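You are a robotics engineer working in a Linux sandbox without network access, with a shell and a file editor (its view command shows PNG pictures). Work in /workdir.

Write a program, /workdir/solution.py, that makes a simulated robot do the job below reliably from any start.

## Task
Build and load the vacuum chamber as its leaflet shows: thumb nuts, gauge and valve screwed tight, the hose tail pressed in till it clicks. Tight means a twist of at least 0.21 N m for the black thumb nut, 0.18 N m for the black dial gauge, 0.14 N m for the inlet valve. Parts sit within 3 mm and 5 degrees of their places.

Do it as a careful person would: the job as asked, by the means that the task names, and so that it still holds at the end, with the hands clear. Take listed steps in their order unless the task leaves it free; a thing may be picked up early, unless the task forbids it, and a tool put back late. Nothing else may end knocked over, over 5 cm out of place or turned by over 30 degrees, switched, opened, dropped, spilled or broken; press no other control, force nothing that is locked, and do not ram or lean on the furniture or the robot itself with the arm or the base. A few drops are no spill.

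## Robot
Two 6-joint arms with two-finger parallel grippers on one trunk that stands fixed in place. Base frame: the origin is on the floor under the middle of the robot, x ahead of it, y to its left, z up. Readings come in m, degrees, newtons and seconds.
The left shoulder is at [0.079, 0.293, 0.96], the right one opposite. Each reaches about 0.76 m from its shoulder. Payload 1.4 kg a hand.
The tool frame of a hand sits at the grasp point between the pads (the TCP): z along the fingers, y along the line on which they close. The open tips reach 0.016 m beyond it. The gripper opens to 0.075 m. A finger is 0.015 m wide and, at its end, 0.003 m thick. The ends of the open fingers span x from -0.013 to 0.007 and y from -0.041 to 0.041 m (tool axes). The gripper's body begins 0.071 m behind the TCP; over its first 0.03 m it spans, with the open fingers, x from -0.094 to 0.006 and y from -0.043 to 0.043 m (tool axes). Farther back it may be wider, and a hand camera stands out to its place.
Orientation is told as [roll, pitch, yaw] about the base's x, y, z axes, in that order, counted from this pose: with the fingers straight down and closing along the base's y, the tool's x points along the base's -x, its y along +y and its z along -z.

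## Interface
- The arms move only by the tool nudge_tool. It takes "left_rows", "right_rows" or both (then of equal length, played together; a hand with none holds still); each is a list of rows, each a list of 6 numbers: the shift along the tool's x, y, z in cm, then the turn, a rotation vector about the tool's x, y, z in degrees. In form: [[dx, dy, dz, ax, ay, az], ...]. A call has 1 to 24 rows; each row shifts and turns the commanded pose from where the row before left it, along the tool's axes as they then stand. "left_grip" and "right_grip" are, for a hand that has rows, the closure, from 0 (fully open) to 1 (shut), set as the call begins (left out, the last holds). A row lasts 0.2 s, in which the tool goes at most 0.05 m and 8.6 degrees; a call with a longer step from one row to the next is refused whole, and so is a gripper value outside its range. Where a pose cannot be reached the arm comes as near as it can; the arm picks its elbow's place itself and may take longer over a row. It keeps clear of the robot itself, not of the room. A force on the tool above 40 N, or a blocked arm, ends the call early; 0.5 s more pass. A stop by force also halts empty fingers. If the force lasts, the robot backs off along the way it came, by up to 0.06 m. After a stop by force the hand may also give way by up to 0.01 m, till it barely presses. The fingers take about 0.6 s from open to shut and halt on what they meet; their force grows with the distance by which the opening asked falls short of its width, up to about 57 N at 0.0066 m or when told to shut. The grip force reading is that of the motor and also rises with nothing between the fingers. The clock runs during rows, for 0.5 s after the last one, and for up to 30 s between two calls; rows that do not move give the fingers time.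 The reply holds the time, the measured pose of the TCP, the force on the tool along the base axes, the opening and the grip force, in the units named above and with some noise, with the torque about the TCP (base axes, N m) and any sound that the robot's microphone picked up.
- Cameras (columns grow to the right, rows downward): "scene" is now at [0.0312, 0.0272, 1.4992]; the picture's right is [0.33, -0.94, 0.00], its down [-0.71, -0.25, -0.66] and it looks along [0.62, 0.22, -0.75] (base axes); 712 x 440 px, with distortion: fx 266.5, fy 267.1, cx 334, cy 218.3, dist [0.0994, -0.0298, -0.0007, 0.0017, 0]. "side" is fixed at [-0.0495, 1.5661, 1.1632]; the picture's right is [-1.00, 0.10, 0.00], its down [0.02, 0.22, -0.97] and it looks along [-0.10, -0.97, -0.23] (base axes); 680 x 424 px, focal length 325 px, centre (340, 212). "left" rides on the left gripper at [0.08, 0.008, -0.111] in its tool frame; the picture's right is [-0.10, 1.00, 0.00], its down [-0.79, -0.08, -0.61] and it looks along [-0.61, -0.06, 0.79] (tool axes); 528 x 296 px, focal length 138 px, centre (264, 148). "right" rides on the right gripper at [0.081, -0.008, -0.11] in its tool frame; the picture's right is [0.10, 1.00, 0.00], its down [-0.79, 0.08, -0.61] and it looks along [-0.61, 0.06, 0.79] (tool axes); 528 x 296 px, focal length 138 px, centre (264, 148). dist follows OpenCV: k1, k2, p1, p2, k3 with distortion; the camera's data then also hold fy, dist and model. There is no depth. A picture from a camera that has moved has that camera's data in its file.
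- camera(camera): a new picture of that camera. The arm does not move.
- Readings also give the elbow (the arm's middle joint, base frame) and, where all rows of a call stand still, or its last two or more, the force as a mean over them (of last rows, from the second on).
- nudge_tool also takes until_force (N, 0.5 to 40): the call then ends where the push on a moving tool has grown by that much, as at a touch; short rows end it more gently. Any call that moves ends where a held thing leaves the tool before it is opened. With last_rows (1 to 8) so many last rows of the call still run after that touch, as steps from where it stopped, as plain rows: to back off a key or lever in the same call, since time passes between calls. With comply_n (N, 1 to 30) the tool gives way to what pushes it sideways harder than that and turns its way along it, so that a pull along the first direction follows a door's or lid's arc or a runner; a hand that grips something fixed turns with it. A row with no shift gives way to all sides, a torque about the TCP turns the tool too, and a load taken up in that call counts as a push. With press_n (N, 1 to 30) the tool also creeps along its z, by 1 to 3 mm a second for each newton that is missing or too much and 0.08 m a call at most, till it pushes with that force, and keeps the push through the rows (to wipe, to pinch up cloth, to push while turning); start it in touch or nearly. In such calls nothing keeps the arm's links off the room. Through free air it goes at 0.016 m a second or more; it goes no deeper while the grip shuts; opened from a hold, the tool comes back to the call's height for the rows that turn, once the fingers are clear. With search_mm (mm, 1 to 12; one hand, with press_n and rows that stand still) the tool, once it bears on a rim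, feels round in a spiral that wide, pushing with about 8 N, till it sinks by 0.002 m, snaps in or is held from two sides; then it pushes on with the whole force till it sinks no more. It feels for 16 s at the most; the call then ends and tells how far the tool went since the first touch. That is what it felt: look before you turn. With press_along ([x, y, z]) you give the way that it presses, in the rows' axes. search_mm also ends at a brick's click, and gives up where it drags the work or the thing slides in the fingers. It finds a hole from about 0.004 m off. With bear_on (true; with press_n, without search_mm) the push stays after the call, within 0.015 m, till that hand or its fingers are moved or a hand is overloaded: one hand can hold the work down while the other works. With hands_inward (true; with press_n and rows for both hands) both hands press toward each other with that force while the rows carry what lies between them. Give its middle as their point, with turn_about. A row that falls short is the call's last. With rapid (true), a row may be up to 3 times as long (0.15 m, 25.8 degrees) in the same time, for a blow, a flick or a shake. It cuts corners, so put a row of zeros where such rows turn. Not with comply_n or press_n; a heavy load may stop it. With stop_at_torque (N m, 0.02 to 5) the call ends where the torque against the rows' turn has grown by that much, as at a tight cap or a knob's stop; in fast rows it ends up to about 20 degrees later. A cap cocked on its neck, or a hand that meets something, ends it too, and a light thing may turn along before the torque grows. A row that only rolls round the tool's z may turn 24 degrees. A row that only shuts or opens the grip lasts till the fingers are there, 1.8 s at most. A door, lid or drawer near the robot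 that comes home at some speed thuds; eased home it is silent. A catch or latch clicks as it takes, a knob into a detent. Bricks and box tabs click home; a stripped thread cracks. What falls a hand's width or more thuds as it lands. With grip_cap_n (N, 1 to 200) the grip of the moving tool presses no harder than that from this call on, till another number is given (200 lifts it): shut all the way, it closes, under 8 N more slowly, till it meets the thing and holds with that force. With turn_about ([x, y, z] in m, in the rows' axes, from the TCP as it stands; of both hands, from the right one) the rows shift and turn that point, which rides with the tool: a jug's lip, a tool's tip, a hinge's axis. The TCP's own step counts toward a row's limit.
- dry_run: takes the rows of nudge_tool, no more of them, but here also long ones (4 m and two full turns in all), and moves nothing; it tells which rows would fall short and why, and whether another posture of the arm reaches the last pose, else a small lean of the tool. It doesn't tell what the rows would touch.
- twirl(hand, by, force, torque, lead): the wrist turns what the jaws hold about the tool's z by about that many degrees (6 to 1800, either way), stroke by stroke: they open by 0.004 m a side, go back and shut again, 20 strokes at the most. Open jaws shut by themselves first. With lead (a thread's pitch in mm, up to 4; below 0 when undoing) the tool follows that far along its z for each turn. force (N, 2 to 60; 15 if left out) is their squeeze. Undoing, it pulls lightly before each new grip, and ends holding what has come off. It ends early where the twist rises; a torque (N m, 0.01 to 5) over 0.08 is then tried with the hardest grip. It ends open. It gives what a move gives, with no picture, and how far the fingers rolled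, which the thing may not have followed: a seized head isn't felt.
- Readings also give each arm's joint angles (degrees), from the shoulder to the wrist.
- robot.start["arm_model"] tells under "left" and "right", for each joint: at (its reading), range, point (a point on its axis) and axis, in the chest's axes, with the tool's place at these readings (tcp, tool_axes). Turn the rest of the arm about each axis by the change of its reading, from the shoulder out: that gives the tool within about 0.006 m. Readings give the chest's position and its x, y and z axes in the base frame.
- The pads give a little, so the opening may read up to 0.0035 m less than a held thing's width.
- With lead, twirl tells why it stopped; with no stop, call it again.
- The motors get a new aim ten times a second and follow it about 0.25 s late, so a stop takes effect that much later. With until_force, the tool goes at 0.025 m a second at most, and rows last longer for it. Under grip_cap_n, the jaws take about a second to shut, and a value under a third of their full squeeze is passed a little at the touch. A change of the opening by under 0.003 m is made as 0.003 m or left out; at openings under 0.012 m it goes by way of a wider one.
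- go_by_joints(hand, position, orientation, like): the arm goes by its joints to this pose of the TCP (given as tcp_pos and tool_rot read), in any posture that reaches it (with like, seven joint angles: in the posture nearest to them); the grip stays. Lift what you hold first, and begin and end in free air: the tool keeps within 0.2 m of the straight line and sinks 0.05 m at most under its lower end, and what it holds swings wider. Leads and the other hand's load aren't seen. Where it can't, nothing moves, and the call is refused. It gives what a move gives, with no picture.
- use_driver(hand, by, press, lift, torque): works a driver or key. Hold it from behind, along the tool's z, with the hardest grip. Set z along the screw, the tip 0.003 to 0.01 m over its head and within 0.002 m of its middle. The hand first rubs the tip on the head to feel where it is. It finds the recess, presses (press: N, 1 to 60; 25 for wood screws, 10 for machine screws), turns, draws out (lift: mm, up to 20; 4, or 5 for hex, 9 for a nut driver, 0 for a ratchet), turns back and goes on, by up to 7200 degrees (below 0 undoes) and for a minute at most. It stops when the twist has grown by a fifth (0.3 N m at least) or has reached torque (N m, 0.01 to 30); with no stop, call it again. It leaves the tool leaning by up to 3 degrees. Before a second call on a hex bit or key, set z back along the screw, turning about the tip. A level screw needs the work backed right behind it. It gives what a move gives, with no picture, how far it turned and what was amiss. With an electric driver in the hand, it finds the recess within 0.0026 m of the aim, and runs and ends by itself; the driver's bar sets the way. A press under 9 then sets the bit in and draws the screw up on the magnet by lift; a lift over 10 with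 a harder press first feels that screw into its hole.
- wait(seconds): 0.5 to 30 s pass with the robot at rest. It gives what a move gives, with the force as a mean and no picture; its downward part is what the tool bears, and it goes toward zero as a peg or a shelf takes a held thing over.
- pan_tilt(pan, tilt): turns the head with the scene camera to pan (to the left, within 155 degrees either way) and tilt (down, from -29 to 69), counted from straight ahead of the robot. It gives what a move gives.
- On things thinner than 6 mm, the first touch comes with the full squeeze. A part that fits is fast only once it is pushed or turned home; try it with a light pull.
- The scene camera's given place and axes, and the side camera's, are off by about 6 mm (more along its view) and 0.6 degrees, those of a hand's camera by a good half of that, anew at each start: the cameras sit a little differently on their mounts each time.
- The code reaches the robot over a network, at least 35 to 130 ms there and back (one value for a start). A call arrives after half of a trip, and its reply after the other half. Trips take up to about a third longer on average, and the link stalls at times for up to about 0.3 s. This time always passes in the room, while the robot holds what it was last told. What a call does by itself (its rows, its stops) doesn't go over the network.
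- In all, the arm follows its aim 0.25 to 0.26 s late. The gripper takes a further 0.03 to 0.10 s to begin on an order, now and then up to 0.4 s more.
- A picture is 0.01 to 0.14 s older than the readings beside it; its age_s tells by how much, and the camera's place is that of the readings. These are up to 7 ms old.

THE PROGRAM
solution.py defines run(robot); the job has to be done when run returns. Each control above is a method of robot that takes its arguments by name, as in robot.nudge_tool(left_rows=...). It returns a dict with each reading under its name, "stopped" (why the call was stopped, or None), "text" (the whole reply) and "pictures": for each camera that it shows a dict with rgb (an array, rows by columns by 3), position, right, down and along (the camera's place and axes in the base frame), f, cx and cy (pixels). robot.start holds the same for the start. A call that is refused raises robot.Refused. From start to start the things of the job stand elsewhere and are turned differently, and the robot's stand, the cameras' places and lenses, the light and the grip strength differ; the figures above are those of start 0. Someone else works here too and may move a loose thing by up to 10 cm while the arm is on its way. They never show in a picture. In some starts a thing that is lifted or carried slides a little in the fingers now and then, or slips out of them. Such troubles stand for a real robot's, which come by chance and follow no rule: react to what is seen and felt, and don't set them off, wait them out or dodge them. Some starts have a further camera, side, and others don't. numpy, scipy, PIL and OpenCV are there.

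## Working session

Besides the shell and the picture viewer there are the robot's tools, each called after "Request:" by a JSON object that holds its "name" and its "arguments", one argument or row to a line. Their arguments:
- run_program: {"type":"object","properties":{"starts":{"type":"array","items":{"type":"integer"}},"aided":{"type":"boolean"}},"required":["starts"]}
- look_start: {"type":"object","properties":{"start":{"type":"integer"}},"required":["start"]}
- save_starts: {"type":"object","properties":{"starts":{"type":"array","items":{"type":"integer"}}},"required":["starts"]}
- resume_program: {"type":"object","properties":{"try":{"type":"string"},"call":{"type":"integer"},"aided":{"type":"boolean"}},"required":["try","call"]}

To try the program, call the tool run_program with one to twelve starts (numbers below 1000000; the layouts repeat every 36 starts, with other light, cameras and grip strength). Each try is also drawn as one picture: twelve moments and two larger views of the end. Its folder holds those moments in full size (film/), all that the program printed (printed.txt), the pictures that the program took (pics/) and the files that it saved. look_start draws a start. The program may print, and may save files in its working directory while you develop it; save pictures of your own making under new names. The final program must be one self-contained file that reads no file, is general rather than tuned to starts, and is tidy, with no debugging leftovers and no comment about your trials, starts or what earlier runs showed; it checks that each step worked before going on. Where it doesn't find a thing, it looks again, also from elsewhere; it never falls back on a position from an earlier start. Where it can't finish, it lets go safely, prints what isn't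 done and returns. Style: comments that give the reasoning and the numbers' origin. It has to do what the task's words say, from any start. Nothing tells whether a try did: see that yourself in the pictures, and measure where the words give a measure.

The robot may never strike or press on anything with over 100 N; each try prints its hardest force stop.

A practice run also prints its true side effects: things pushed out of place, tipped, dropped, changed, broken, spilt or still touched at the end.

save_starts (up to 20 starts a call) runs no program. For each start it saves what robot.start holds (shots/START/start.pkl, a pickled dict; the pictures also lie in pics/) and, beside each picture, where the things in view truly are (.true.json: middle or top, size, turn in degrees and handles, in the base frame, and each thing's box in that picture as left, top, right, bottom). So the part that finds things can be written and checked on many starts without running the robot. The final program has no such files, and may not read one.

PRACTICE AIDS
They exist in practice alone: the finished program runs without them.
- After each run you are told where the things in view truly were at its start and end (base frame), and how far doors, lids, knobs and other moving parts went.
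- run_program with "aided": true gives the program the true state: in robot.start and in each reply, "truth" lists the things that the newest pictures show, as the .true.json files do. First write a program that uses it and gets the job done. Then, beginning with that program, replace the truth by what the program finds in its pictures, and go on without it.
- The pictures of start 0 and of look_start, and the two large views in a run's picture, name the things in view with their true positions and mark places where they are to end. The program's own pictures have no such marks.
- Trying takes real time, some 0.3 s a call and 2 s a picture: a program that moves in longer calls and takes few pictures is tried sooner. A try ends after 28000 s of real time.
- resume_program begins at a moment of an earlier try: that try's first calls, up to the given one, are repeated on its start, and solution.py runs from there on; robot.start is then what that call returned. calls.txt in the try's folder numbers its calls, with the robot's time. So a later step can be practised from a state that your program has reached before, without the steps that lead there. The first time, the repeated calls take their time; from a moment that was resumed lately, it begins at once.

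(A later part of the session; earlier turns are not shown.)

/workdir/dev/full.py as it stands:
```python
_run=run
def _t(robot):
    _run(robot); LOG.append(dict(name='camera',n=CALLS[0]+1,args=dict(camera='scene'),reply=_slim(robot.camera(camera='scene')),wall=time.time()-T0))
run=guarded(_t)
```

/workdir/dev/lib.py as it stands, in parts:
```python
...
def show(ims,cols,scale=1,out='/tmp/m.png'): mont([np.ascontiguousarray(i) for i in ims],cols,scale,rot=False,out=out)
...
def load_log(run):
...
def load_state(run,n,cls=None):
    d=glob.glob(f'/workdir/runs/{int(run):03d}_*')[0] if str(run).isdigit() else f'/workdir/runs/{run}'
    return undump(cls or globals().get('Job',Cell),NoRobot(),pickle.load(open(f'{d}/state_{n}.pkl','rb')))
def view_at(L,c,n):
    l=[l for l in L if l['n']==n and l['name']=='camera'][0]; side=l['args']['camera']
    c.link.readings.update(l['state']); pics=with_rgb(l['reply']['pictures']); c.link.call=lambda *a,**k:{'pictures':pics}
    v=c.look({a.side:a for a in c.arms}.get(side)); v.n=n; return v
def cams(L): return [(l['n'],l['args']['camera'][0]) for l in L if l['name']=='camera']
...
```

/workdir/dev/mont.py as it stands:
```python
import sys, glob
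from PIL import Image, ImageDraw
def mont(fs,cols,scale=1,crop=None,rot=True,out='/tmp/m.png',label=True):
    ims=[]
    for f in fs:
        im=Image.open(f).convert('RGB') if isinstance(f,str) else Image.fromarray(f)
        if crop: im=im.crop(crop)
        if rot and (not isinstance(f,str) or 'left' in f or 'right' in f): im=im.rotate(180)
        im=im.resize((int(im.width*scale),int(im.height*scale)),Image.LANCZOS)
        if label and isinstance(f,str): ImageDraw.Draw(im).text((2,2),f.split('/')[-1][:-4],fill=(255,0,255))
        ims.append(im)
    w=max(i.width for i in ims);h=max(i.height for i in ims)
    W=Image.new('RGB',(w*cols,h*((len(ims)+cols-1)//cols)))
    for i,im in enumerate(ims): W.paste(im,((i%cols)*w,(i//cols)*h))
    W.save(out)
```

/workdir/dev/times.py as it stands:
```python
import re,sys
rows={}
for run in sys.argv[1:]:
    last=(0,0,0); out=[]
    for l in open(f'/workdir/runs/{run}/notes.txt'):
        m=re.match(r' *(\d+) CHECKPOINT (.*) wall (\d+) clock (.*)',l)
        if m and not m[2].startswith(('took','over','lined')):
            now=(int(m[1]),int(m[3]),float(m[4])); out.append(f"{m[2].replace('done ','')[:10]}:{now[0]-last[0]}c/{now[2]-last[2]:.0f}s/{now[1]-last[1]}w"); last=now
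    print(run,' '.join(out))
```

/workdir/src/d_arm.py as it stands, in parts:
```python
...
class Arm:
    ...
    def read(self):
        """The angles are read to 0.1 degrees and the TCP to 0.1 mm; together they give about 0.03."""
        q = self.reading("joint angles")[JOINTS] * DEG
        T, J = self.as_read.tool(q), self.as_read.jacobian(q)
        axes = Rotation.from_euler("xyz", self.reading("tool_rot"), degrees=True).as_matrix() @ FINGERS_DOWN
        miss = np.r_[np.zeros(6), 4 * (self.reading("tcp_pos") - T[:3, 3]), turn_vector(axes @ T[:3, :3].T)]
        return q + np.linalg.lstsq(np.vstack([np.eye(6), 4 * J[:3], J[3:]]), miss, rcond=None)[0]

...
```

```bash
cd /workdir && cat dev/lib.py dev/t8.py dev/mock.py
```

```text
"""dev: loads src/*.py into one namespace and adds offline helpers"""
import glob, pickle, sys, os, json
sys.path.insert(0,'/workdir/dev')
for _f in sorted(glob.glob('/workdir/src/*.py')): exec(compile(open(_f).read(),_f,'exec'))
from mont import mont
np.set_printoptions(precision=3,suppress=True,linewidth=170)
def read_tool(s,h): return pose(Rotation.from_euler('xyz',s[h+'_tool_rot'],degrees=True).as_matrix()@FINGERS_DOWN,s[h+'_tcp_pos'])
def draw(v,items,scale=3,boxsize=None,centre=None,masked=True,rot=False,col=(255,0,255)):
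    im=cv2.resize(v.rgb,None,fx=scale,fy=scale,interpolation=cv2.INTER_CUBIC); U=[np.zeros((0,2))]
    for m,T in items:
        o=Outline(v,m,T,[i for i in items if i[0] is not m and not isinstance(i[0][0],Wire)],masked); U.append(o.at)
        for u in (o.at+.5)*scale-.5: cv2.circle(im,(int(round(u[0])),int(round(u[1]))),0 if scale<4 else 1,col,-1)
    if boxsize is not None:
        U=np.vstack(U); c=v.project(np.array(centre)) if centre is not None else (U.min(0)+U.max(0))/2 if len(U) else v.middle
        bw,bh=(boxsize,boxsize) if np.isscalar(boxsize) else boxsize
        x0=int(np.clip(c[0]*scale-bw/2,0,im.shape[1]-bw)); y0=int(np.clip(c[1]*scale-bh/2,0,im.shape[0]-bh)); im=im[y0:y0+bh,x0:x0+bw]
    return np.ascontiguousarray(im[::-1,::-1] if rot else im)
def shape_fit(views,poses,make,P,free,reach=1.5,iters=4,spread=(1,1,1,.2,.2,.2),masked=True,others=(),quiet=False):
    """shape parameters (mm) and one pose per view, each held toward its start"""
    P0=list(poses); W=np.diag(1/(np.array(spread)*np.repeat([MM,DEG],3))**2)
    for it in range(iters):
        nf=len(free); H=np.zeros((nf,nf)); bb=np.zeros(nf); st=[]; ss=0;sw=0
        for v,To,Tp in zip(views,poses,P0):
            mk=(lambda P: make(P,v)) if make.__code__.co_argcount==2 else make
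            o=Outline(v,mk(P),To,others,masked); eye=inverse(o.to_camera)[:3,3]; Js=[]
            if len(o.at)<6: st.append((np.zeros((6,6)),np.zeros((6,nf)),np.zeros(6))); continue
            for k in free:
                X2=np.vstack([c for s in mk({**P,k:P[k]+1e-4}) for c in s.curves(eye)])[:,:3]
                Js.append(((o.pixels(X2[o.shown])-o.at)*o.normals).sum(1)/1e-4 if len(X2)==len(o.shown) else np.zeros(len(o.at)))
            Js=np.stack(Js,1); d,w=o.measure(reach); w=o.weights*w/(1+(d/(reach*.5))**2)**2/.25; J=o.jacobian(); back=inverse(To)@Tp
            A=np.linalg.inv(J.T@(J*w[:,None])+W); B=J.T@(Js*w[:,None]); c=J.T@(w*d)+W@np.r_[back[:3,3],turn_vector(back)]
            H+=Js.T@(Js*w[:,None])-B.T@A@B; bb+=Js.T@(w*d)-B.T@A@c; st.append((A,B,c)); ss+=(w*d*d).sum(); sw+=w.sum()
        x=np.linalg.solve(H+np.eye(nf)*.3,bb)
        P={**P,**{k:P[k]+dx for k,dx in zip(free,x)}}; poses=[To@nudged(A@(c-B@x)) for To,(A,B,c) in zip(poses,st)]
    if not quiet: print({k:round(float(P[k]),2) for k in free},'rms',round(np.sqrt(ss/sw),3))
    return P,poses
def ortho(V,To,z,ext,res=.25,centre=(0,0),mode='median',hide=None):
    xs=np.arange(-ext,ext,res)+res/2; X=np.stack(np.meshgrid(xs+centre[0],-xs+centre[1]),-1); X=np.dstack([X,np.full(X.shape[:2],z)])*MM; out=[]
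    for k,v in enumerate(V):
        T=To[k] if isinstance(To,list) else To
        uv=v.project(apply(T,X)); im=sample(v.rgb,uv).astype(np.float32); im[~v.usable(uv)]=np.nan; out.append(im)
    import warnings; warnings.simplefilter('ignore')
    return np.nan_to_num((np.nanmedian if mode=='median' else np.nanmean)(out,0)).clip(0,255).astype(np.uint8)
def ticks(im,x0,y1,res,step=10):
    h,w=im.shape[:2]; im=np.ascontiguousarray(im)
    for x in np.arange(np.ceil(x0/step)*step,x0+w*res,step): u=int((x-x0)/res); cv2.line(im,(u,0),(u,8),(255,0,255)); cv2.putText(im,f'{x:.0f}',(u-8,20),0,.35,(255,0,255))
    for y in np.arange(np.floor(y1/step)*step,y1-h*res,-step): u=int((y1-y)/res); cv2.line(im,(0,u),(8,u),(255,0,255)); cv2.putText(im,f'{y:.0f}',(10,u+4),0,.35,(255,0,255))
    return im
class FakeLink:
    def __init__(s,start): s.readings=dict(start); s.pic=None
    def call(s,name,**k): return {'pictures':s.pic}
def replay(run,start=None):
    """arms and views of a logged run"""
    L=pickle.load(open(f'/workdir/runs/{run}/log.pkl','rb'))
    st=L[0]['start'] if 'start' in L[0] else pickle.load(open(f'/workdir/shots/{start}/start.pkl','rb'))
    link=FakeLink(st); arms={h:Arm(link,h) for h in ('left','right')}; V=[]
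    for i,l in enumerate(L):
        if l['name']=='camera':
            c=l['args']['camera']; link.readings.update(l['state']); link.pic=l['pics']
            V.append(arms[c].look() if c in arms else View(l['pics'][c])); V[-1].index=i; V[-1].state=l['state']
    return L,arms,V
def load1():
    """start 1 close-ups (009) and base views (006), bundle adjusted"""
    L,arms,V=replay('009_start1',1); L6,_,V6=replay('006_start1',1)
    cal,P,P6=pickle.load(open('/workdir/runs/009_start1/cal.pkl','rb'))
    for h in arms: arms[h].offsets,arms[h].mount=cal[h]
    for v,T in zip(V+V6,P+P6): v.T=T
    return arms,V,V6
def sideview(v,T,xr,zr,res=.25,y=0,step=None):
    """picture resampled on the plane y=const of frame T (mm)"""
    xs=np.arange(xr[0],xr[1],res)+res/2; zs=np.arange(zr[1],zr[0],-res)-res/2
    X,Z=np.meshgrid(xs,zs); P=np.dstack([X,0*X+y,Z])*MM
    uv=v.project(apply(T,P)); im=sample(v.rgb,uv); im[~v.usable(uv)]=0
    return ticks(im,xr[0],zr[1],res,step or (10 if res<.6 else 50))
def facing(v,x,y,z=.74):
    """frame at (x,y,z) whose -y points to the camera"""
    d=np.array([x,y])-v.T[:2,3]; return flat(x,y,z,np.arctan2(d[1],d[0])-np.pi/2)
def top(V,T,z,ext,res=.25,centre=(0,0),mode='median'): return ticks(ortho(V,T,z,ext,res,centre,mode),centre[0]-ext,centre[1]+ext,res)
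def show(ims,cols,scale=1,out='/tmp/m.png'): mont([np.ascontiguousarray(i) for i in ims],cols,scale,rot=False,out=out)
def nearest(V,p,n,margin=12):
    vs=[v for v in V if v.arm and v.usable(v.project(np.array(p))+np.array([[0,0],[margin,0],[-margin,0],[0,margin],[0,-margin]])).all()]
    return sorted(vs,key=lambda v:apply(inverse(v.T),p)[2])[:n]
def measure_part(V,make,P,T,free,n=12,others=(),h=.01,spread=(4,4,3,.5,.5,3),reaches=(4,3,2,1.5,1.5),masked=True):
    vs=nearest(V,T[:3,3]+h*EZ,n)
    for i in range(2):
        f=Fit(vs,make(P),T,spread,others,reaches=reaches if i==0 else (2,1.5),start=None if i==0 else f.T)
        P,poses=shape_fit(vs,[f.T]*len(vs),make,P,free,reach=2 if i==0 else 1.5,iters=4,spread=(1,1,1,.2,.2,.2),others=others,quiet=i==0)
    print('  at',f.T[:3,3]*1000,'yaw',yaw_of(f.T)/DEG,'tilt',tilt_of(f.T)/DEG,'match',round(f.match,2),len(vs))
    return P,vs,poses
from PIL import Image
def load_log(run):
    d=glob.glob(f'/workdir/runs/{int(run):03d}_*')[0] if str(run).isdigit() else f'/workdir/runs/{run}'
    L=pickle.load(open(d+'/log.pkl','rb')); state={}
    fs={c:sorted(glob.glob(d+f'/pics/*_{c}.png'),key=lambda f:int(os.path.basename(f).split('_')[0])) for c in ('left','right','scene','side')}
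    for l in L:
        state={**state,**l['reply']}; l['state']=state
        for c,p in (l['reply'].get('pictures') or {}).items():
            if fs[c]: p['file']=fs[c].pop(0)
    return L
def with_rgb(pics): return {c:{**p,'rgb':np.array(Image.open(p['file']).convert('RGB'))} for c,p in pics.items() if 'file' in p}
def log_views(L,cal=None):
    link=FakeLink({**L[0]['reply'],'pictures':with_rgb(L[0]['reply']['pictures'])}); arms={h:Arm(link,h) for h in ('left','right')}; V=[]
    if cal:
        for h in arms: arms[h].offsets,arms[h].mount,arms[h].chain.root=cal[h]
    for l in L:
        if l['name']=='camera':
            c=l['args']['camera']; link.readings.update(l['state']); link.pic=with_rgb(l['reply']['pictures'])
            V.append(arms[c].look() if c in arms else View(link.pic[c])); V[-1].n=l['n']; V[-1].state=l['state']
    return arms,V
KIND={'chamber base':'base','flat black gasket':'black gasket','red rim gasket':'red gasket','clear chamber tube':'tube','white blank cradle':'cradle','steel sinker weight':'sinker','chamber lid':'lid','maple pen blank':'blank','wide steel washer':'washer','blue sealing ring':'ring','black thumb nut':'nut'}
def truth(s):
    out={}
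    for f in glob.glob(f'/workdir/shots/{s}/pics/*.true.json'):
        for t in json.load(open(f))['things']:
            k=KIND.get(t['name'],t['name']); T=flat(*t['centre'][:2],t['foot_top_z'][0],t['yaw']*DEG)
            if k=='lid': T=T@flat(0,-.0125,0)
            if not any(norm(T[:3,3]-U[:3,3])<.005 for U in out.get(k,[])): out.setdefault(k,[]).append(T)
    return out
exec(open('/workdir/dev/tail.py').read().replace('Link.call=_call',''))
def note(*a): print(*[f'{x:.2f}' if isinstance(x,float) else x for x in a])
def checkpoint(*a): pass
class NoRobot: start={}
def load_state(run,n,cls=None):
    d=glob.glob(f'/workdir/runs/{int(run):03d}_*')[0] if str(run).isdigit() else f'/workdir/runs/{run}'
    return undump(cls or globals().get('Job',Cell),NoRobot(),pickle.load(open(f'{d}/state_{n}.pkl','rb')))
def view_at(L,c,n):
    l=[l for l in L if l['n']==n and l['name']=='camera'][0]; side=l['args']['camera']
    c.link.readings.update(l['state']); pics=with_rgb(l['reply']['pictures']); c.link.call=lambda *a,**k:{'pictures':pics}
    v=c.look({a.side:a for a in c.arms}.get(side)); v.n=n; return v
def cams(L): return [(l['n'],l['args']['camera'][0]) for l in L if l['name']=='camera']
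def crop(v,p,scale=8,size=(640,480),items=(),rot=True):
    return draw(v,list(items),scale,size,np.array(p),rot=rot)
def _t(robot):
    c=Job(robot); c.survey(); checkpoint(c,'survey'); rnd=np.random.default_rng(int(c.one('base').T[0,3]*1e4)); base=c.one('base')
    for kind in ('valve','gauge','tail','blank','washer','ring','nut','cradle','sinker','red gasket','lid','tube'):
        t=c.one(kind)
        try:
            def f():
                plan=best_plan(c.arms,t,[c.on_table(t)])
                if not plan.arm: raise Failed('no plan')
                note('PLAN',kind,plan.arm.side,plan.cost,plan.grip.lean/DEG); c.take(plan,t); return plan.arm
            arm=c.persist(t,f,2) if kind in PAINT else f()
            def carry(p):
                out=p-arm.chain.root; T=arm.tool@arm.in_hand; o=T[:3,3]-arm.chain.root
                for d in (0,.3,-.3,.6,-.6,1,-1):
                    G=pose(turn((np.arctan2(out[1],out[0])-np.arctan2(o[1],o[0])+d)*EZ)@T[:3,:3],p); q=arm.chain.solve(G@inverse(arm.in_hand))
                    if arm.room(q)>3*DEG and Space(arm,c.standing()).clearance(q,arm.opening)>.01: c.make_room(arm,q[None]); c.go(arm,q,.02); return G
            if kind in('valve','gauge','tail'):
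                G=carry(np.array([.33,0,.93])); c.watch(arm,np.array([arm.q]),apply(G,t.corners[::5]*[1,1,.3])); checkpoint(c,'shown '+kind); c.eyes_on(arm)
                c.watch(arm,np.array([arm.q]),apply(G,np.array([[0,0,-.012],[0,0,-.004],[.006,0,-.002],[-.006,0,-.002]]))); c.eyes_on(arm)
            for spot in itertools.islice(c.free_spots(t,[arm],[]),rnd.integers(1,4),12):
                h=rnd.uniform(.03,.17)
                if carry(spot[:3,3]+h*EZ) is not None: break
            t.T=arm.tool@arm.in_hand; note('DROP',kind,fmt(t.T)); arm.held=None; arm.grip(arm.opening+.007,8); arm.rise(.02)
        except Failed as e:
            note('FAILED',e)
            for a in c.arms: a.held=None
        t.T=flat(*t.T[:2,3],TABLE); checkpoint(c,'dropped '+kind)
        try:
            c.look(arm); c.look_over()
        except Failed as e: note('FAILED',e)
    checkpoint(c,'all dropped')
    for arm in c.arms:
        arm.set_opening(.075)
        for place in SURVEY: c.go(arm,c.posture(arm,place),.035); c.look(arm)
        c.park(arm)
run=guarded(_t)
"""kinematic smoke test: python dev/mock.py START [dev/tX.py]"""
exec(open('/workdir/dev/lib.py').read())
import time
S=int(sys.argv[1]); st=pickle.load(open(f'/workdir/shots/{S}/start.pkl','rb')); N=[0,0]
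class Robot:
    class Refused(Exception): pass
    start=st
    def __init__(s):
        s.r=dict(st); s.q={h:np.array(st[h+'_joint angles'])[JOINTS]*DEG for h in('left','right')}; s.cmd={h:Chain(h).tool(s.q[h]) for h in s.q}; s.turns=0
    def out(s,**k): N[0]+=1; return {**s.r,'stopped':None,'text':'','pictures':st['pictures'],**k}
    def nudge_tool(s,**a):
        text=''
        for h in s.q:
            if h+'_rows' not in a: continue
            ch=Chain(h); assert 1<=len(a[h+'_rows'])<=24; N[1]+=len(a[h+'_rows'])*.2+.7
            for r in np.array(a[h+'_rows']):
                assert np.isfinite(r).all() and norm(r[:3])<=5*(3 if a.get('rapid') else 1) and norm(r[3:])<=8.6*(3 if a.get('rapid') else 1)
                s.cmd[h]=s.cmd[h]@nudged(np.r_[r[:3]/100,r[3:]*DEG]); aim=ch.solve(s.cmd[h]); s.q[h]=np.clip(s.q[h],aim-TRAIL,aim+TRAIL)
            T=ch.tool(s.q[h]); j=np.zeros(7); j[JOINTS]=s.q[h]/DEG; g=a[h+'_grip']
            s.r.update({h+'_joint angles':list(j),h+'_tcp_pos':list(T[:3,3]),h+'_tool_rot':list(Rotation.from_matrix(T[:3,:3]@FINGERS_DOWN).as_euler('xyz',degrees=True)),h+'_opening':WIDTH[0] if g>.99 else (1-g)*.075})
            s.turns+=1; s.r[h+'_moment']=[0,0,.4 if s.turns%7>4 else .05]
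        return s.out(heard='snap' if s.turns%9==0 else None)
    def camera(s,camera): return s.out()
    def pan_tilt(s,**k): return s.out()
    def wait(s,**k): return s.out()
    def go_by_joints(s,hand,**k): s.cmd[hand]=Chain(hand).tool(s.q[hand]); return s.out()
WIDTH=[0]
class Fit:
    def __init__(s,views,solids,T,*a,**k): s.T,s.match,s.seen=T,.9,.9
_co=Handling.close_on
def close_on(s,arm,t,g): WIDTH[0]=g.width; _co(s,arm,t,g)
Handling.close_on=close_on
_bc=Screwing.best_crank
def best_crank(s,t,*a): k=_bc(s,t,*a); WIDTH[0]=k.grip.width; return k
Screwing.best_crank=best_crank
_lo=Handling.lower
Handling.lower=lambda s,*a:(_lo(s,*a),True)[1]
Outline.best_slide=lambda s,T,r:(np.zeros(3),1)
def survey(s):
    c=load_state('fake',S); s.things,s.front,s.left_end=c.things,c.front,c.left_end
    for a in s.arms: s.park(a)
Cell.survey=survey
def save_log(): pass
_note=note
def note(*a):
    if '-v' in sys.argv or (str(a[0])+' .').split()[0] in('GAVE','FAILED','Traceback','wall','DRAG','ASIDE','no'): _note(N[0],*a)
for a in sys.argv[2:]:
    if a.endswith('.py'): exec(open(a).read())
run(Robot()); print('calls',N[0],'sim s',round(N[1]))
```

```bash
cd /workdir && for s in 1 2 3 4 6 9 14 16; do echo "== $s"; grep -E "FAILED|left the tool|thud|crack" runs/034_start$s/notes.txt | cut -c1-150 | head -20; done; for s in 3 6 12 20; do echo "== 035 $s"; grep -E "FAILED|left the tool|thud|crack" runs/035_start$s/notes.txt | cut -c1-150 | head; done; ls runs/033_start1 runs/033_start1/pics | head -60
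```

```text
== 1
  37 FAILED the nut is not where it was
 289 FAILED the tube is not seen in the fingers
 309 FAILED the tube is not where it was
 318 FAILED the tube is not where it was
== 2
 361    ~ stopped in row 9 (right hand): the held thing left the tool; the commanded pose is now the measured one
 361 GAVE UP blank the right arm was stopped: stopped in row 9 (right hand): the held thing left the tool; the commanded pose is now the measured one
 425 FAILED the tube is not seen in the fingers
== 3
 303 FAILED the tube is not seen in the fingers
== 4
 301    ~ stopped in row 6 (right hand): the held thing left the tool; the commanded pose is now the measured one
 301 GAVE UP blank the right arm was stopped: stopped in row 6 (right hand): the held thing left the tool; the commanded pose is now the measured one
 593 FAILED the tube does not go into its seat
== 6
 108 FAILED the cradle is not where it was
 978    ~ stopped in row 8 (right hand): the held thing left the tool; the commanded pose is now the measured one
 978    stop the right arm was stopped: stopped in row 8 (right hand): the held thing left the tool; the commanded pose is now the measured one
1012    ~ stopped in row 11 (right hand): the held thing left the tool; the commanded pose is now the measured one
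1012    stop the right arm was stopped: stopped in row 11 (right hand): the held thing left the tool; the commanded pose is now the measured one
1022    ~ stopped in row 11 (right hand): the held thing left the tool; the commanded pose is now the measured one
1022    stop the right arm was stopped: stopped in row 11 (right hand): the held thing left the tool; the commanded pose is now the measured one
1023    ~ stopped in row 1 (right hand): the held thing left the tool; the commanded pose is now the measured one
1023 GAVE UP the right arm was stopped: stopped in row 1 (right hand): the held thing left the tool; the commanded pose is now the measured one
1059    ~ stopped in row 10 (right hand): the held thing left the tool; the commanded pose is now the measured one
1059    stop the right arm was stopped: stopped in row 10 (right hand): the held thing left the tool; the commanded pose is now the measured one
== 9
  37 FAILED the nut is not where it was
 308 FAILED the fingers closed to 21.7 mm on the sinker
1284    ~ stopped in row 17 (left hand): the held thing left the tool; the commanded pose is now the measured one
1284    stop the left arm was stopped: stopped in row 17 (left hand): the held thing left the tool; the commanded pose is now the measured one
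== 14
1089    ~ stopped in row 7 (left hand): the held thing left the tool; the commanded pose is now the measured one
1089    stop the left arm was stopped: stopped in row 7 (left hand): the held thing left the tool; the commanded pose is now the measured one
1110    ~ stopped in row 10 (left hand): the held thing left the tool; the commanded pose is now the measured one
1110    stop the left arm was stopped: stopped in row 10 (left hand): the held thing left the tool; the commanded pose is now the measured one
1154    ~ stopped in row 11 (left hand): the held thing left the tool; the commanded pose is now the measured one
1154    stop the left arm was stopped: stopped in row 11 (left hand): the held thing left the tool; the commanded pose is now the measured one
1155    ~ stopped in row 1 (left hand): the held thing left the tool; the commanded pose is now the measured one
1155 GAVE UP the left arm was stopped: stopped in row 1 (left hand): the held thing left the tool; the commanded pose is now the measured one
1288    ~ stopped in row 9 (left hand): the held thing left the tool; the commanded pose is now the measured one
1288    stop the left arm was stopped: stopped in row 9 (left hand): the held thing left the tool; the commanded pose is now the measured one
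== 16
 509    ~ heard: thud
1046    ~ heard: thud
1154    ~ stopped in row 12 (left hand): the held thing left the tool; the commanded pose is now the measured one
1154    stop the left arm was stopped: stopped in row 12 (left hand): the held thing left the tool; the commanded pose is now the measured one
1200    ~ stopped in row 10 (left hand): the held thing left the tool; the commanded pose is now the measured one
1200    stop the left arm was stopped: stopped in row 10 (left hand): the held thing left the tool; the commanded pose is now the measured one
1212    ~ stopped in row 9 (left hand): the held thing left the tool; the commanded pose is now the measured one
1212    stop the left arm was stopped: stopped in row 9 (left hand): the held thing left the tool; the commanded pose is now the measured one
1225    ~ stopped in row 9 (right hand): the held thing left the tool; the commanded pose is now the measured one
1225    stop the right arm was stopped: stopped in row 9 (right hand): the held thing left the tool; the commanded pose is now the measured one
1365    ~ stopped in row 7 (left hand): the held thing left the tool; the commanded pose is now the measured one
1365    stop the left arm was stopped: stopped in row 7 (left hand): the held thing left the tool; the commanded pose is now the measured one
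== 035 3
 310 FAILED the washer does not go into its seat
 347    ~ heard: thud
 395    ~ heard: thud
== 035 6
  98    ~ heard: thud
 130    ~ heard: thud
 160    ~ heard: thud
 252 FAILED the nut is not where it was
== 035 12
  95    ~ heard: thud
 124    ~ heard: thud
 174    ~ heard: thud
== 035 20
 103 FAILED the base is not where it was
 148    ~ heard: thud
 176    ~ heard: thud
 204    ~ heard: thud
 311 FAILED the nut is not where it was
runs/033_start1:
calls.txt
film
film.png
log.pkl
notes.txt
pics
printed.txt
solution.py
state_105.pkl
state_123.pkl
state_144.pkl
state_164.pkl
state_186.pkl
state_202.pkl
state_221.pkl
state_241.pkl
state_260.pkl
state_264.pkl
state_34.pkl
state_46.pkl
state_55.pkl
state_72.pkl
state_79.pkl
state_88.pkl

runs/033_start1/pics:
000_left.json
000_left.png
000_right.json
000_right.png
000_scene.json
000_scene.png
000_side.json
000_side.png
005_scene.json
005_scene.png
007_left.json
007_left.png
010_left.json
010_left.png
012_left.json
012_left.png
015_left.json
015_left.png
018_left.json
018_left.png
020_left.json
020_left.png
023_left.json
023_left.png
027_right.json
027_right.png
029_right.json
029_right.png
032_right.json
032_right.png
034_right.json
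034_right.png
037_right.json
```

```bash
cd /workdir && for s in 1 4 6 9 14 16; do echo "== $s"; grep -E "DROP|FAILED|CHECKPOINT" runs/033_start$s/notes.txt | cut -c1-110 | grep -v "shown" | awk '{printf "%s | ", $0} END {print ""}' | sed 's/CHECKPOINT//g; s/wall [0-9]* clock [0-9.]*//g; s/yaw [-0-9.]* tilt [0-9.]*//g; s/  */ /g'; done; (time python dev/mock.py 6 dev/full.py) 2>&1 | tail -12
```

```text
== 1
 34 survey | 53 DROP valve [287.7 29.8 860.7] | 55 dropped valve | 77 DROP gauge [ 540. -270.3 907.1] | 79 dropped gauge | 88 FAILED the tail is not where it was | 88 dropped tail | 103 DROP blank [238.4 -99.4 820.6] | 105 dropped blank | 121 DROP washer [392.1 -0.5 845.4] | 123 dropped washer | 142 DROP ring [473.1 -9. 881.8] | 144 dropped ring | 162 DROP nut [235.6 71.1 849.5] | 164 dropped nut | 184 DROP cradle [ 652.6 -211. 859.1] | 186 dropped cradle | 200 DROP sinker [294.8 330.4 875.1] | 202 dropped sinker | 219 DROP red gasket [580.7 460.3 802.7] | 221 dropped red gasket | 239 DROP lid [ 513.8 -148.9 822.9] | 241 dropped lid | 258 DROP tube [495.9 340. 820.4] | 260 dropped tube | 264 all dropped | 
== 4
 34 survey | 55 DROP valve [ 560.5 -301.9 830.7] | 57 dropped valve | 82 DROP gauge [303.6 -99.8 849.2] | 84 dropped gauge | 92 FAILED the tail is not where it was | 92 dropped tail | 106 DROP blank [ 288.1 -179.5 796.5] | 108 dropped blank | 129 DROP washer [285. -40.5 817.3] | 131 dropped washer | 146 DROP ring [283.8 70.2 862.2] | 148 dropped ring | 169 DROP nut [327.9 49.7 774.3] | 171 dropped nut | 184 DROP cradle [314.4 289.2 872. ] | 186 dropped cradle | 203 DROP sinker [355.8 201.3 827.3] | 205 dropped sinker | 222 DROP red gasket [583.7 460.4 871.7] | 224 dropped red gasket | 240 DROP lid [ 559.8 -175. 773.3] | 242 dropped lid | 261 DROP tube [578.7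 248.3 806.5] | 263 dropped tube | 267 all dropped | 
== 6
 34 survey | 55 DROP valve [348.3 29.9 892. ] | 57 dropped valve | 82 DROP gauge [380.6 100. 900.4] | 83 FAILED out of the right arm's reach | 83 dropped gauge | 93 FAILED the tail is not where it was | 93 dropped tail | 108 DROP blank [426.6 -58.7 789.9] | 110 dropped blank | 127 DROP washer [ 522.8 -108.4 899.5] | 129 dropped washer | 144 DROP ring [ 330.7 -260.2 907.4] | 146 dropped ring | 166 DROP nut [404.9 1.8 856. ] | 168 dropped nut | 191 DROP cradle [496.6 232.2 816.3] | 193 dropped cradle | 209 DROP sinker [364.4 251.1 795.5] | 211 dropped sinker | 220 FAILED the red gasket is not where it was | 232 FAILED the red gasket is not where it was | 232 FAILED the red gasket is not where it was | 232 dropped red gasket | 252 DROP lid [ 644.9 -179.1 868.5] | 253 FAILED out of the right arm's reach | 253 dropped lid | 269 DROP tube [624.7 250.9 854.3] | 271 dropped tube | 275 all dropped | 
== 9
 34 survey | 54 DROP valve [ 530.6 -252.8 800.4] | 57 dropped valve | 84 DROP gauge [423.7 372.4 784.6] | 86 dropped gauge | 95 FAILED the tail is not where it was | 95 dropped tail | 110 DROP blank [ 468.1 -249.8 812.4] | 112 dropped blank | 129 DROP washer [374.7 -0.3 778.9] | 131 dropped washer | 146 DROP ring [ 444.3 -109.3 889.6] | 148 dropped ring | 165 DROP nut [287.5 151.8 804.6] | 167 dropped nut | 174 FAILED the cradle is not where it was | 193 DROP cradle [269.6 362.8 770.1] | 195 dropped cradle | 210 DROP sinker [455.2 290.2 854.5] | 212 dropped sinker | 230 DROP red gasket [585.5 509.6 813.2] | 232 dropped red gasket | 253 DROP lid [546.1 -90.1 773.6] | 255 dropped lid | 272 DROP tube [629.5 299.2 799.1] | 274 dropped tube | 278 all dropped | 
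== 14
 34 survey | 57 DROP valve [ 302.2 -150.5 878.6] | 59 dropped valve | 86 DROP gauge [502.5 470.3 794.7] | 88 dropped gauge | 97 FAILED the tail is not where it was | 97 dropped tail | 113 DROP blank [ 299.5 -230.3 900.3] | 115 dropped blank | 131 DROP washer [287. 50.2 814.3] | 133 dropped washer | 146 DROP ring [333.3 40.7 829. ] | 148 dropped ring | 166 DROP nut [289.7 221.4 797.8] | 167 FAILED out of the right arm's reach | 167 dropped nut | 181 DROP cradle [404.6 289.1 771.9] | 183 dropped cradle | 199 DROP sinker [312.9 147.7 904.8] | 201 dropped sinker | 220 DROP red gasket [656.6 509.6 815.5] | 222 dropped red gasket | 239 DROP lid [ 607.5 -117.5 788.3] | 241 dropped lid | 259 DROP tube [571.1 370.2 885.8] | 260 FAILED out of the left arm's reach | 260 dropped tube | 264 all dropped | 
== 16
 34 survey | 52 DROP valve [ 530.6 -300.8 778.5] | 54 dropped valve | 76 DROP gauge [391.6 -60.3 771.3] | 78 dropped gauge | 86 FAILED the tail is not where it was | 86 dropped tail | 102 DROP blank [326.1 19.6 830.2] | 104 dropped blank | 126 DROP washer [ 283.2 -138.1 840. ] | 128 dropped washer | 143 DROP ring [281.4 -58.9 905.1] | 145 dropped ring | 161 DROP nut [287.6 150.4 800.7] | 163 dropped nut | 181 DROP cradle [494.8 412.1 847.1] | 183 dropped cradle | 206 DROP sinker [ 628.5 -301.1 777.4] | 210 dropped sinker | 226 DROP red gasket [623.4 420.3 818.8] | 228 dropped red gasket | 244 DROP lid [ 541.9 -178.7 865.3] | 246 dropped lid | 263 DROP tube [465.8 300.6 785.8] | 265 dropped tube | 269 all dropped | 
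4 DRAG right 12.72 47.00 [-135.    3.    0.] [ 36.53 -27.16  29.8 ]
139   no way left 0.02
630 FAILED the fingers have slipped off the nut
667 FAILED the fingers have slipped off the nut
839 FAILED the fingers have slipped off the valve
The chamber is built and loaded.
964 wall 111.37 cpu 120.54
calls 964 sim s 1902

real	1m52.303s
user	1m55.234s
sys	0m5.444s
```

```bash
cd /workdir && cat > /tmp/a.py <<'E'
exec(open('/workdir/dev/lib.py').read())
ims=[]
for run,n in (('033_start1',164),('033_start14',167)):
    L=load_log(run); c=load_state(run,n)
    ns=[k for k,s in cams(L) if s=='s']; k=[k for k in ns if k>n][0]
    v=view_at(L,c,k); print(run,ns,k)
    ims.append(cv2.resize(v.rgb[60:330,130:560],None,fx=3,fy=3,interpolation=cv2.INTER_CUBIC))
show(ims,1)
E
rm -f /tmp/m.png; python /tmp/a.py
```

```text
033_start1 [4, 60, 85, 93, 109, 128, 149, 169, 190, 206, 225, 245, 264] 169
033_start14 [4, 65, 94, 102, 119, 137, 153, 172, 187, 205, 226, 246, 264] 172
```

View /tmp/m.png

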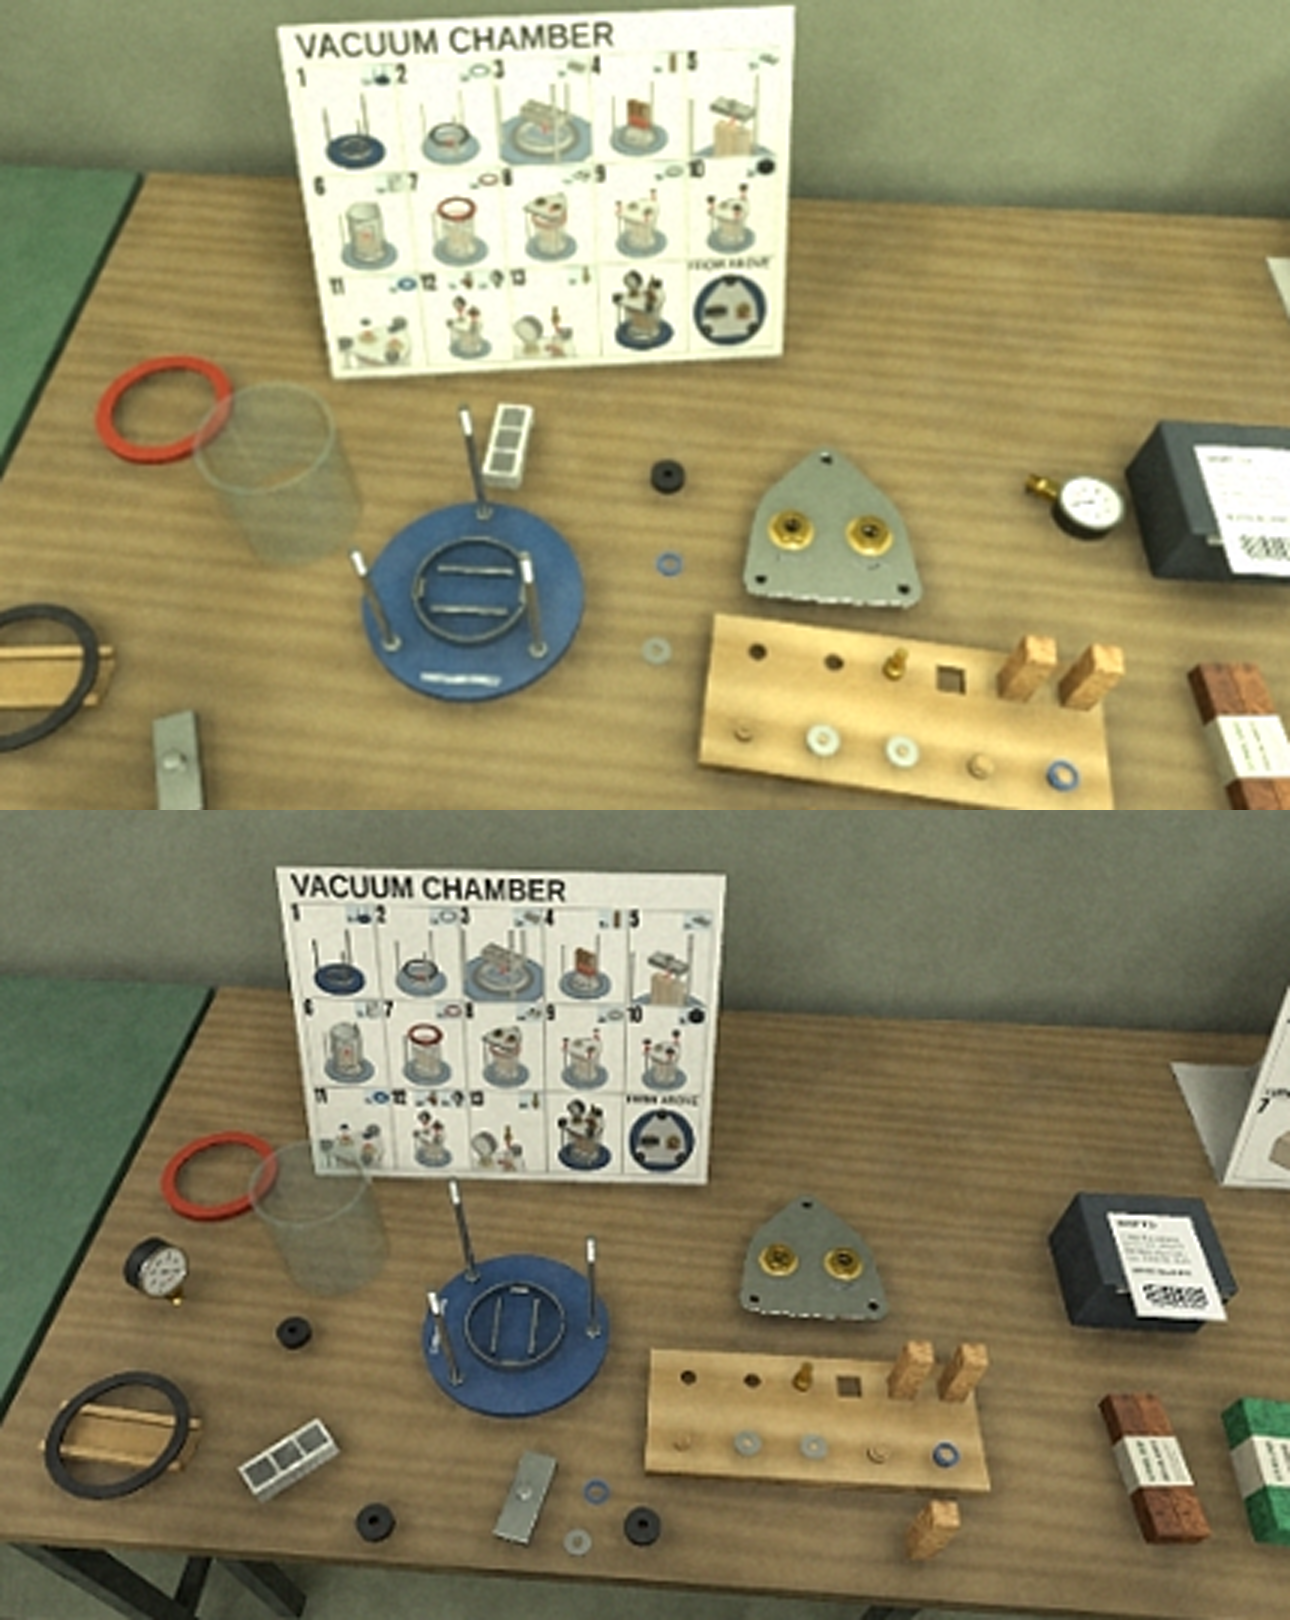

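```bash
cd /workdir && python dev/times.py 035_start6 034_start16 033_start1 | tail -30; grep -n -B6 -A6 "thud" runs/034_start16/notes.txt | cut -c1-170 | head -50; python dev/mock.py 6 dev/full.py -v | grep -B4 "slipped" | cut -c1-200 | head -30
```

```text
035_start6 survey:36c/72s/152w base:32c/98s/119w washer:32c/53s/97w washer:32c/52s/83w washer:30c/59s/99w nut:88c/138s/229w failed nut:2c/6s/6w nut:142c/212s/386w nut:29c/58s/117w end:27c/84s/173w
034_start16 survey:34c/69s/239w base:45c/134s/237w black gask:31c/62s/154w cradle:31c/49s/104w blank:37c/68s/152w blank:36c/67s/157w blank:39c/75s/192w sinker:52c/103s/260w tube:41c/75s/155w red gasket:38c/64s/129w lid:45c/80s/219w washer:83c/148s/527w washer:45c/82s/279w washer:108c/204s/934w nut:63c/121s/596w screwed nu:72c/232s/959w nut:33c/54s/133w screwed nu:60c/206s/748w nut:34c/62s/203w screwed nu:59c/204s/946w nuts tight:244c/641s/3142w ring:25c/40s/89w ring:30c/50s/151w valve:33c/52s/134w screwed va:52c/170s/579w gauge:60c/90s/207w screwed ga:56c/206s/859w end:53c/100s/354w
033_start1 survey:34c/69s/158w shown valv:12c/58s/77w dropped va:9c/16s/26w shown gaug:17c/39s/65w dropped ga:7c/10s/18w dropped ta:9c/22s/27w dropped bl:17c/33s/45w dropped wa:18c/35s/55w dropped ri:21c/42s/70w dropped nu:20c/38s/53w dropped cr:22c/45s/62w dropped si:16c/29s/36w dropped re:19c/34s/49w dropped li:20c/34s/51w dropped tu:19c/33s/45w all droppe:4c/5s/7w
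442- 500     under 0.13 at [ 3.14 -0.87  0.  ] [ 3.13 -0.86]
443- 502     under -0.25 at [ 0.8  -0.13  0.  ] [ 0.83 -0.15]
444- 503     under -0.83 at [ 2.53 -1.    0.  ] [ 2.62 -1.06]
445- 504     under 0.02 at [ 2.72 -0.96  0.  ] [ 2.72 -0.96]
446- 506     under 13.80 at [ 7.32 -3.17  0.  ] [ 5.62 -2.22]
447- 507     down [ 6.96 -4.99  6.28] [-0.94 -1.36 -0.05]
448: 509    ~ heard: thud
449- 512     anchor left [-4.16  1.01 -1.36] [ 0.18 -0.15  1.16] 0.42 0.54
450- 512     anchor right [0.32 0.93 1.84] [ 0.44  0.15 -0.29] 0.00 0.00
451- 512   SITS washer [ 0.46 -0.74  0.95] [-0.59  0.35  0.  ] 0.47 0.59
452- 512 CHECKPOINT done washer wall 2525 clock 993.70
453- 512 PLAN washer left 0.99 24.00 [120. 150.]
454- 514     anchor left [-1.22 -2.27  3.54] [-0.43 -0.04  0.14] 0.56 0.58
--
850-1039    step nut 1794.66 lag 0.33 M [0.04 0.07 0.04] F [2.4 2.8 1.1] off [ 1.2   2.51 -3.17] open 28.90
851-1040    step nut 1834.46 lag 0.19 M [ 0.04  0.04 -0.01] F [2.6 1.  1. ] off [ 2.4   2.34 -3.13] open 28.90
852-1041    step nut 1874.39 lag 0.07 M [0.09 0.08 0.07] F [ 0.3 -1.6  0.3] off [ 3.15  1.5  -4.65] open 28.90
853-1042    step nut 1914.33 lag 0.06 M [ 0.14 -0.05  0.05] F [-1.1 -3.1  0.3] off [ 3.32  0.31 -4.94] open 28.90
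854-1043    step nut 1954.02 lag 0.31 M [ 0.06 -0.03  0.04] F [-1.7 -2.9 -0.3] off [ 2.22 -1.69 -4.98] open 28.90
855-1044    step nut 1970.25 lag -0.29 M [ 0.11 -0.09  0.08] F [-3.8 -3.9  0.4] off [ 3.1  -3.66 -5.08] open 28.90
856:1046    ~ heard: thud
857-1048    step nut 2010.19 lag 0.06 M [-0.11  0.15  0.02] F [3.6 2.  2.7] off [1.94 1.27 0.09] open 28.70
858-1049    step nut 2050.08 lag 0.11 M [-0.02  0.21  0.01] F [2.7 1.1 2.2] off [ 2.34  1.25 -0.06] open 28.70
859-1050    step nut 2089.92 lag 0.16 M [0.13 0.03 0.06] F [-1.9 -4.3  1. ] off [ 1.98  0.87 -1.5 ] open 28.70
860-1051    step nut 2129.83 lag 0.10 M [ 0.13 -0.02  0.01] F [-1.9 -2.9  0.1] off [ 1.95  0.41 -1.55] open 28.70
861-1052    step nut 2169.87 lag -0.04 M [ 0.19 -0.12 -0.01] F [-2.4 -3.4  0.3] off [ 1.64 -0.57 -1.8 ] open 28.60
862-1053    step nut 2185.54 lag -0.23 M [ 0.12 -0.2   0.06] F [-2.9 -3.1  0. ] off [ 2.51 -2.63 -2.18] open 28.60
628     anchor left [0. 0. 0.] [0. 0. 0.] 0.90 0.90
628   screw [0. 0. 0.] [0. 0. 0.] 0.90 0.90
629      off [-2.4   0.95 -0.35] -0.20
630    turned nut 151.45 lag -1.65 Mz 0.05 F [-0.4  0.   0.5] off [-12.32   1.27  -2.93] 30.00
630 FAILED the fingers have slipped off the nut
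--
663    turned nut 1973.12 lag -1.87 Mz 0.05 F [-0.4  0.   0.5] off [-6.54 -3.76 -2.11] 30.00
664      off [-0. -0. -0.] 0.00
665    turned nut 2047.89 lag -3.09 Mz 0.05 F [-0.4  0.   0.5] off [ 0.42 -8.45 -1.94] 30.00
667    turned nut 2100.08 lag -2.18 Mz 0.05 F [-0.4  0.   0.5] off [ -0.65 -12.06  -2.74] 30.00
667 FAILED the fingers have slipped off the nut
--
835    turned valve 910.98 lag -1.88 Mz 0.40 F [-0.4  0.   0.5] off [-5.15 -4.15 -2.34] 19.00
836      off [-0.22 -0.3  -0.06] 0.02
837    turned valve 971.79 lag -2.56 Mz 0.05 F [-0.4  0.   0.5] off [ 1.69 -8.78 -1.85] 19.00
839    turned valve 1022.57 lag -2.22 Mz 0.05 F [-0.4  0.   0.5] off [  2.43 -13.44  -2.4 ] 19.00
839 FAILED the fingers have slipped off the valve
```

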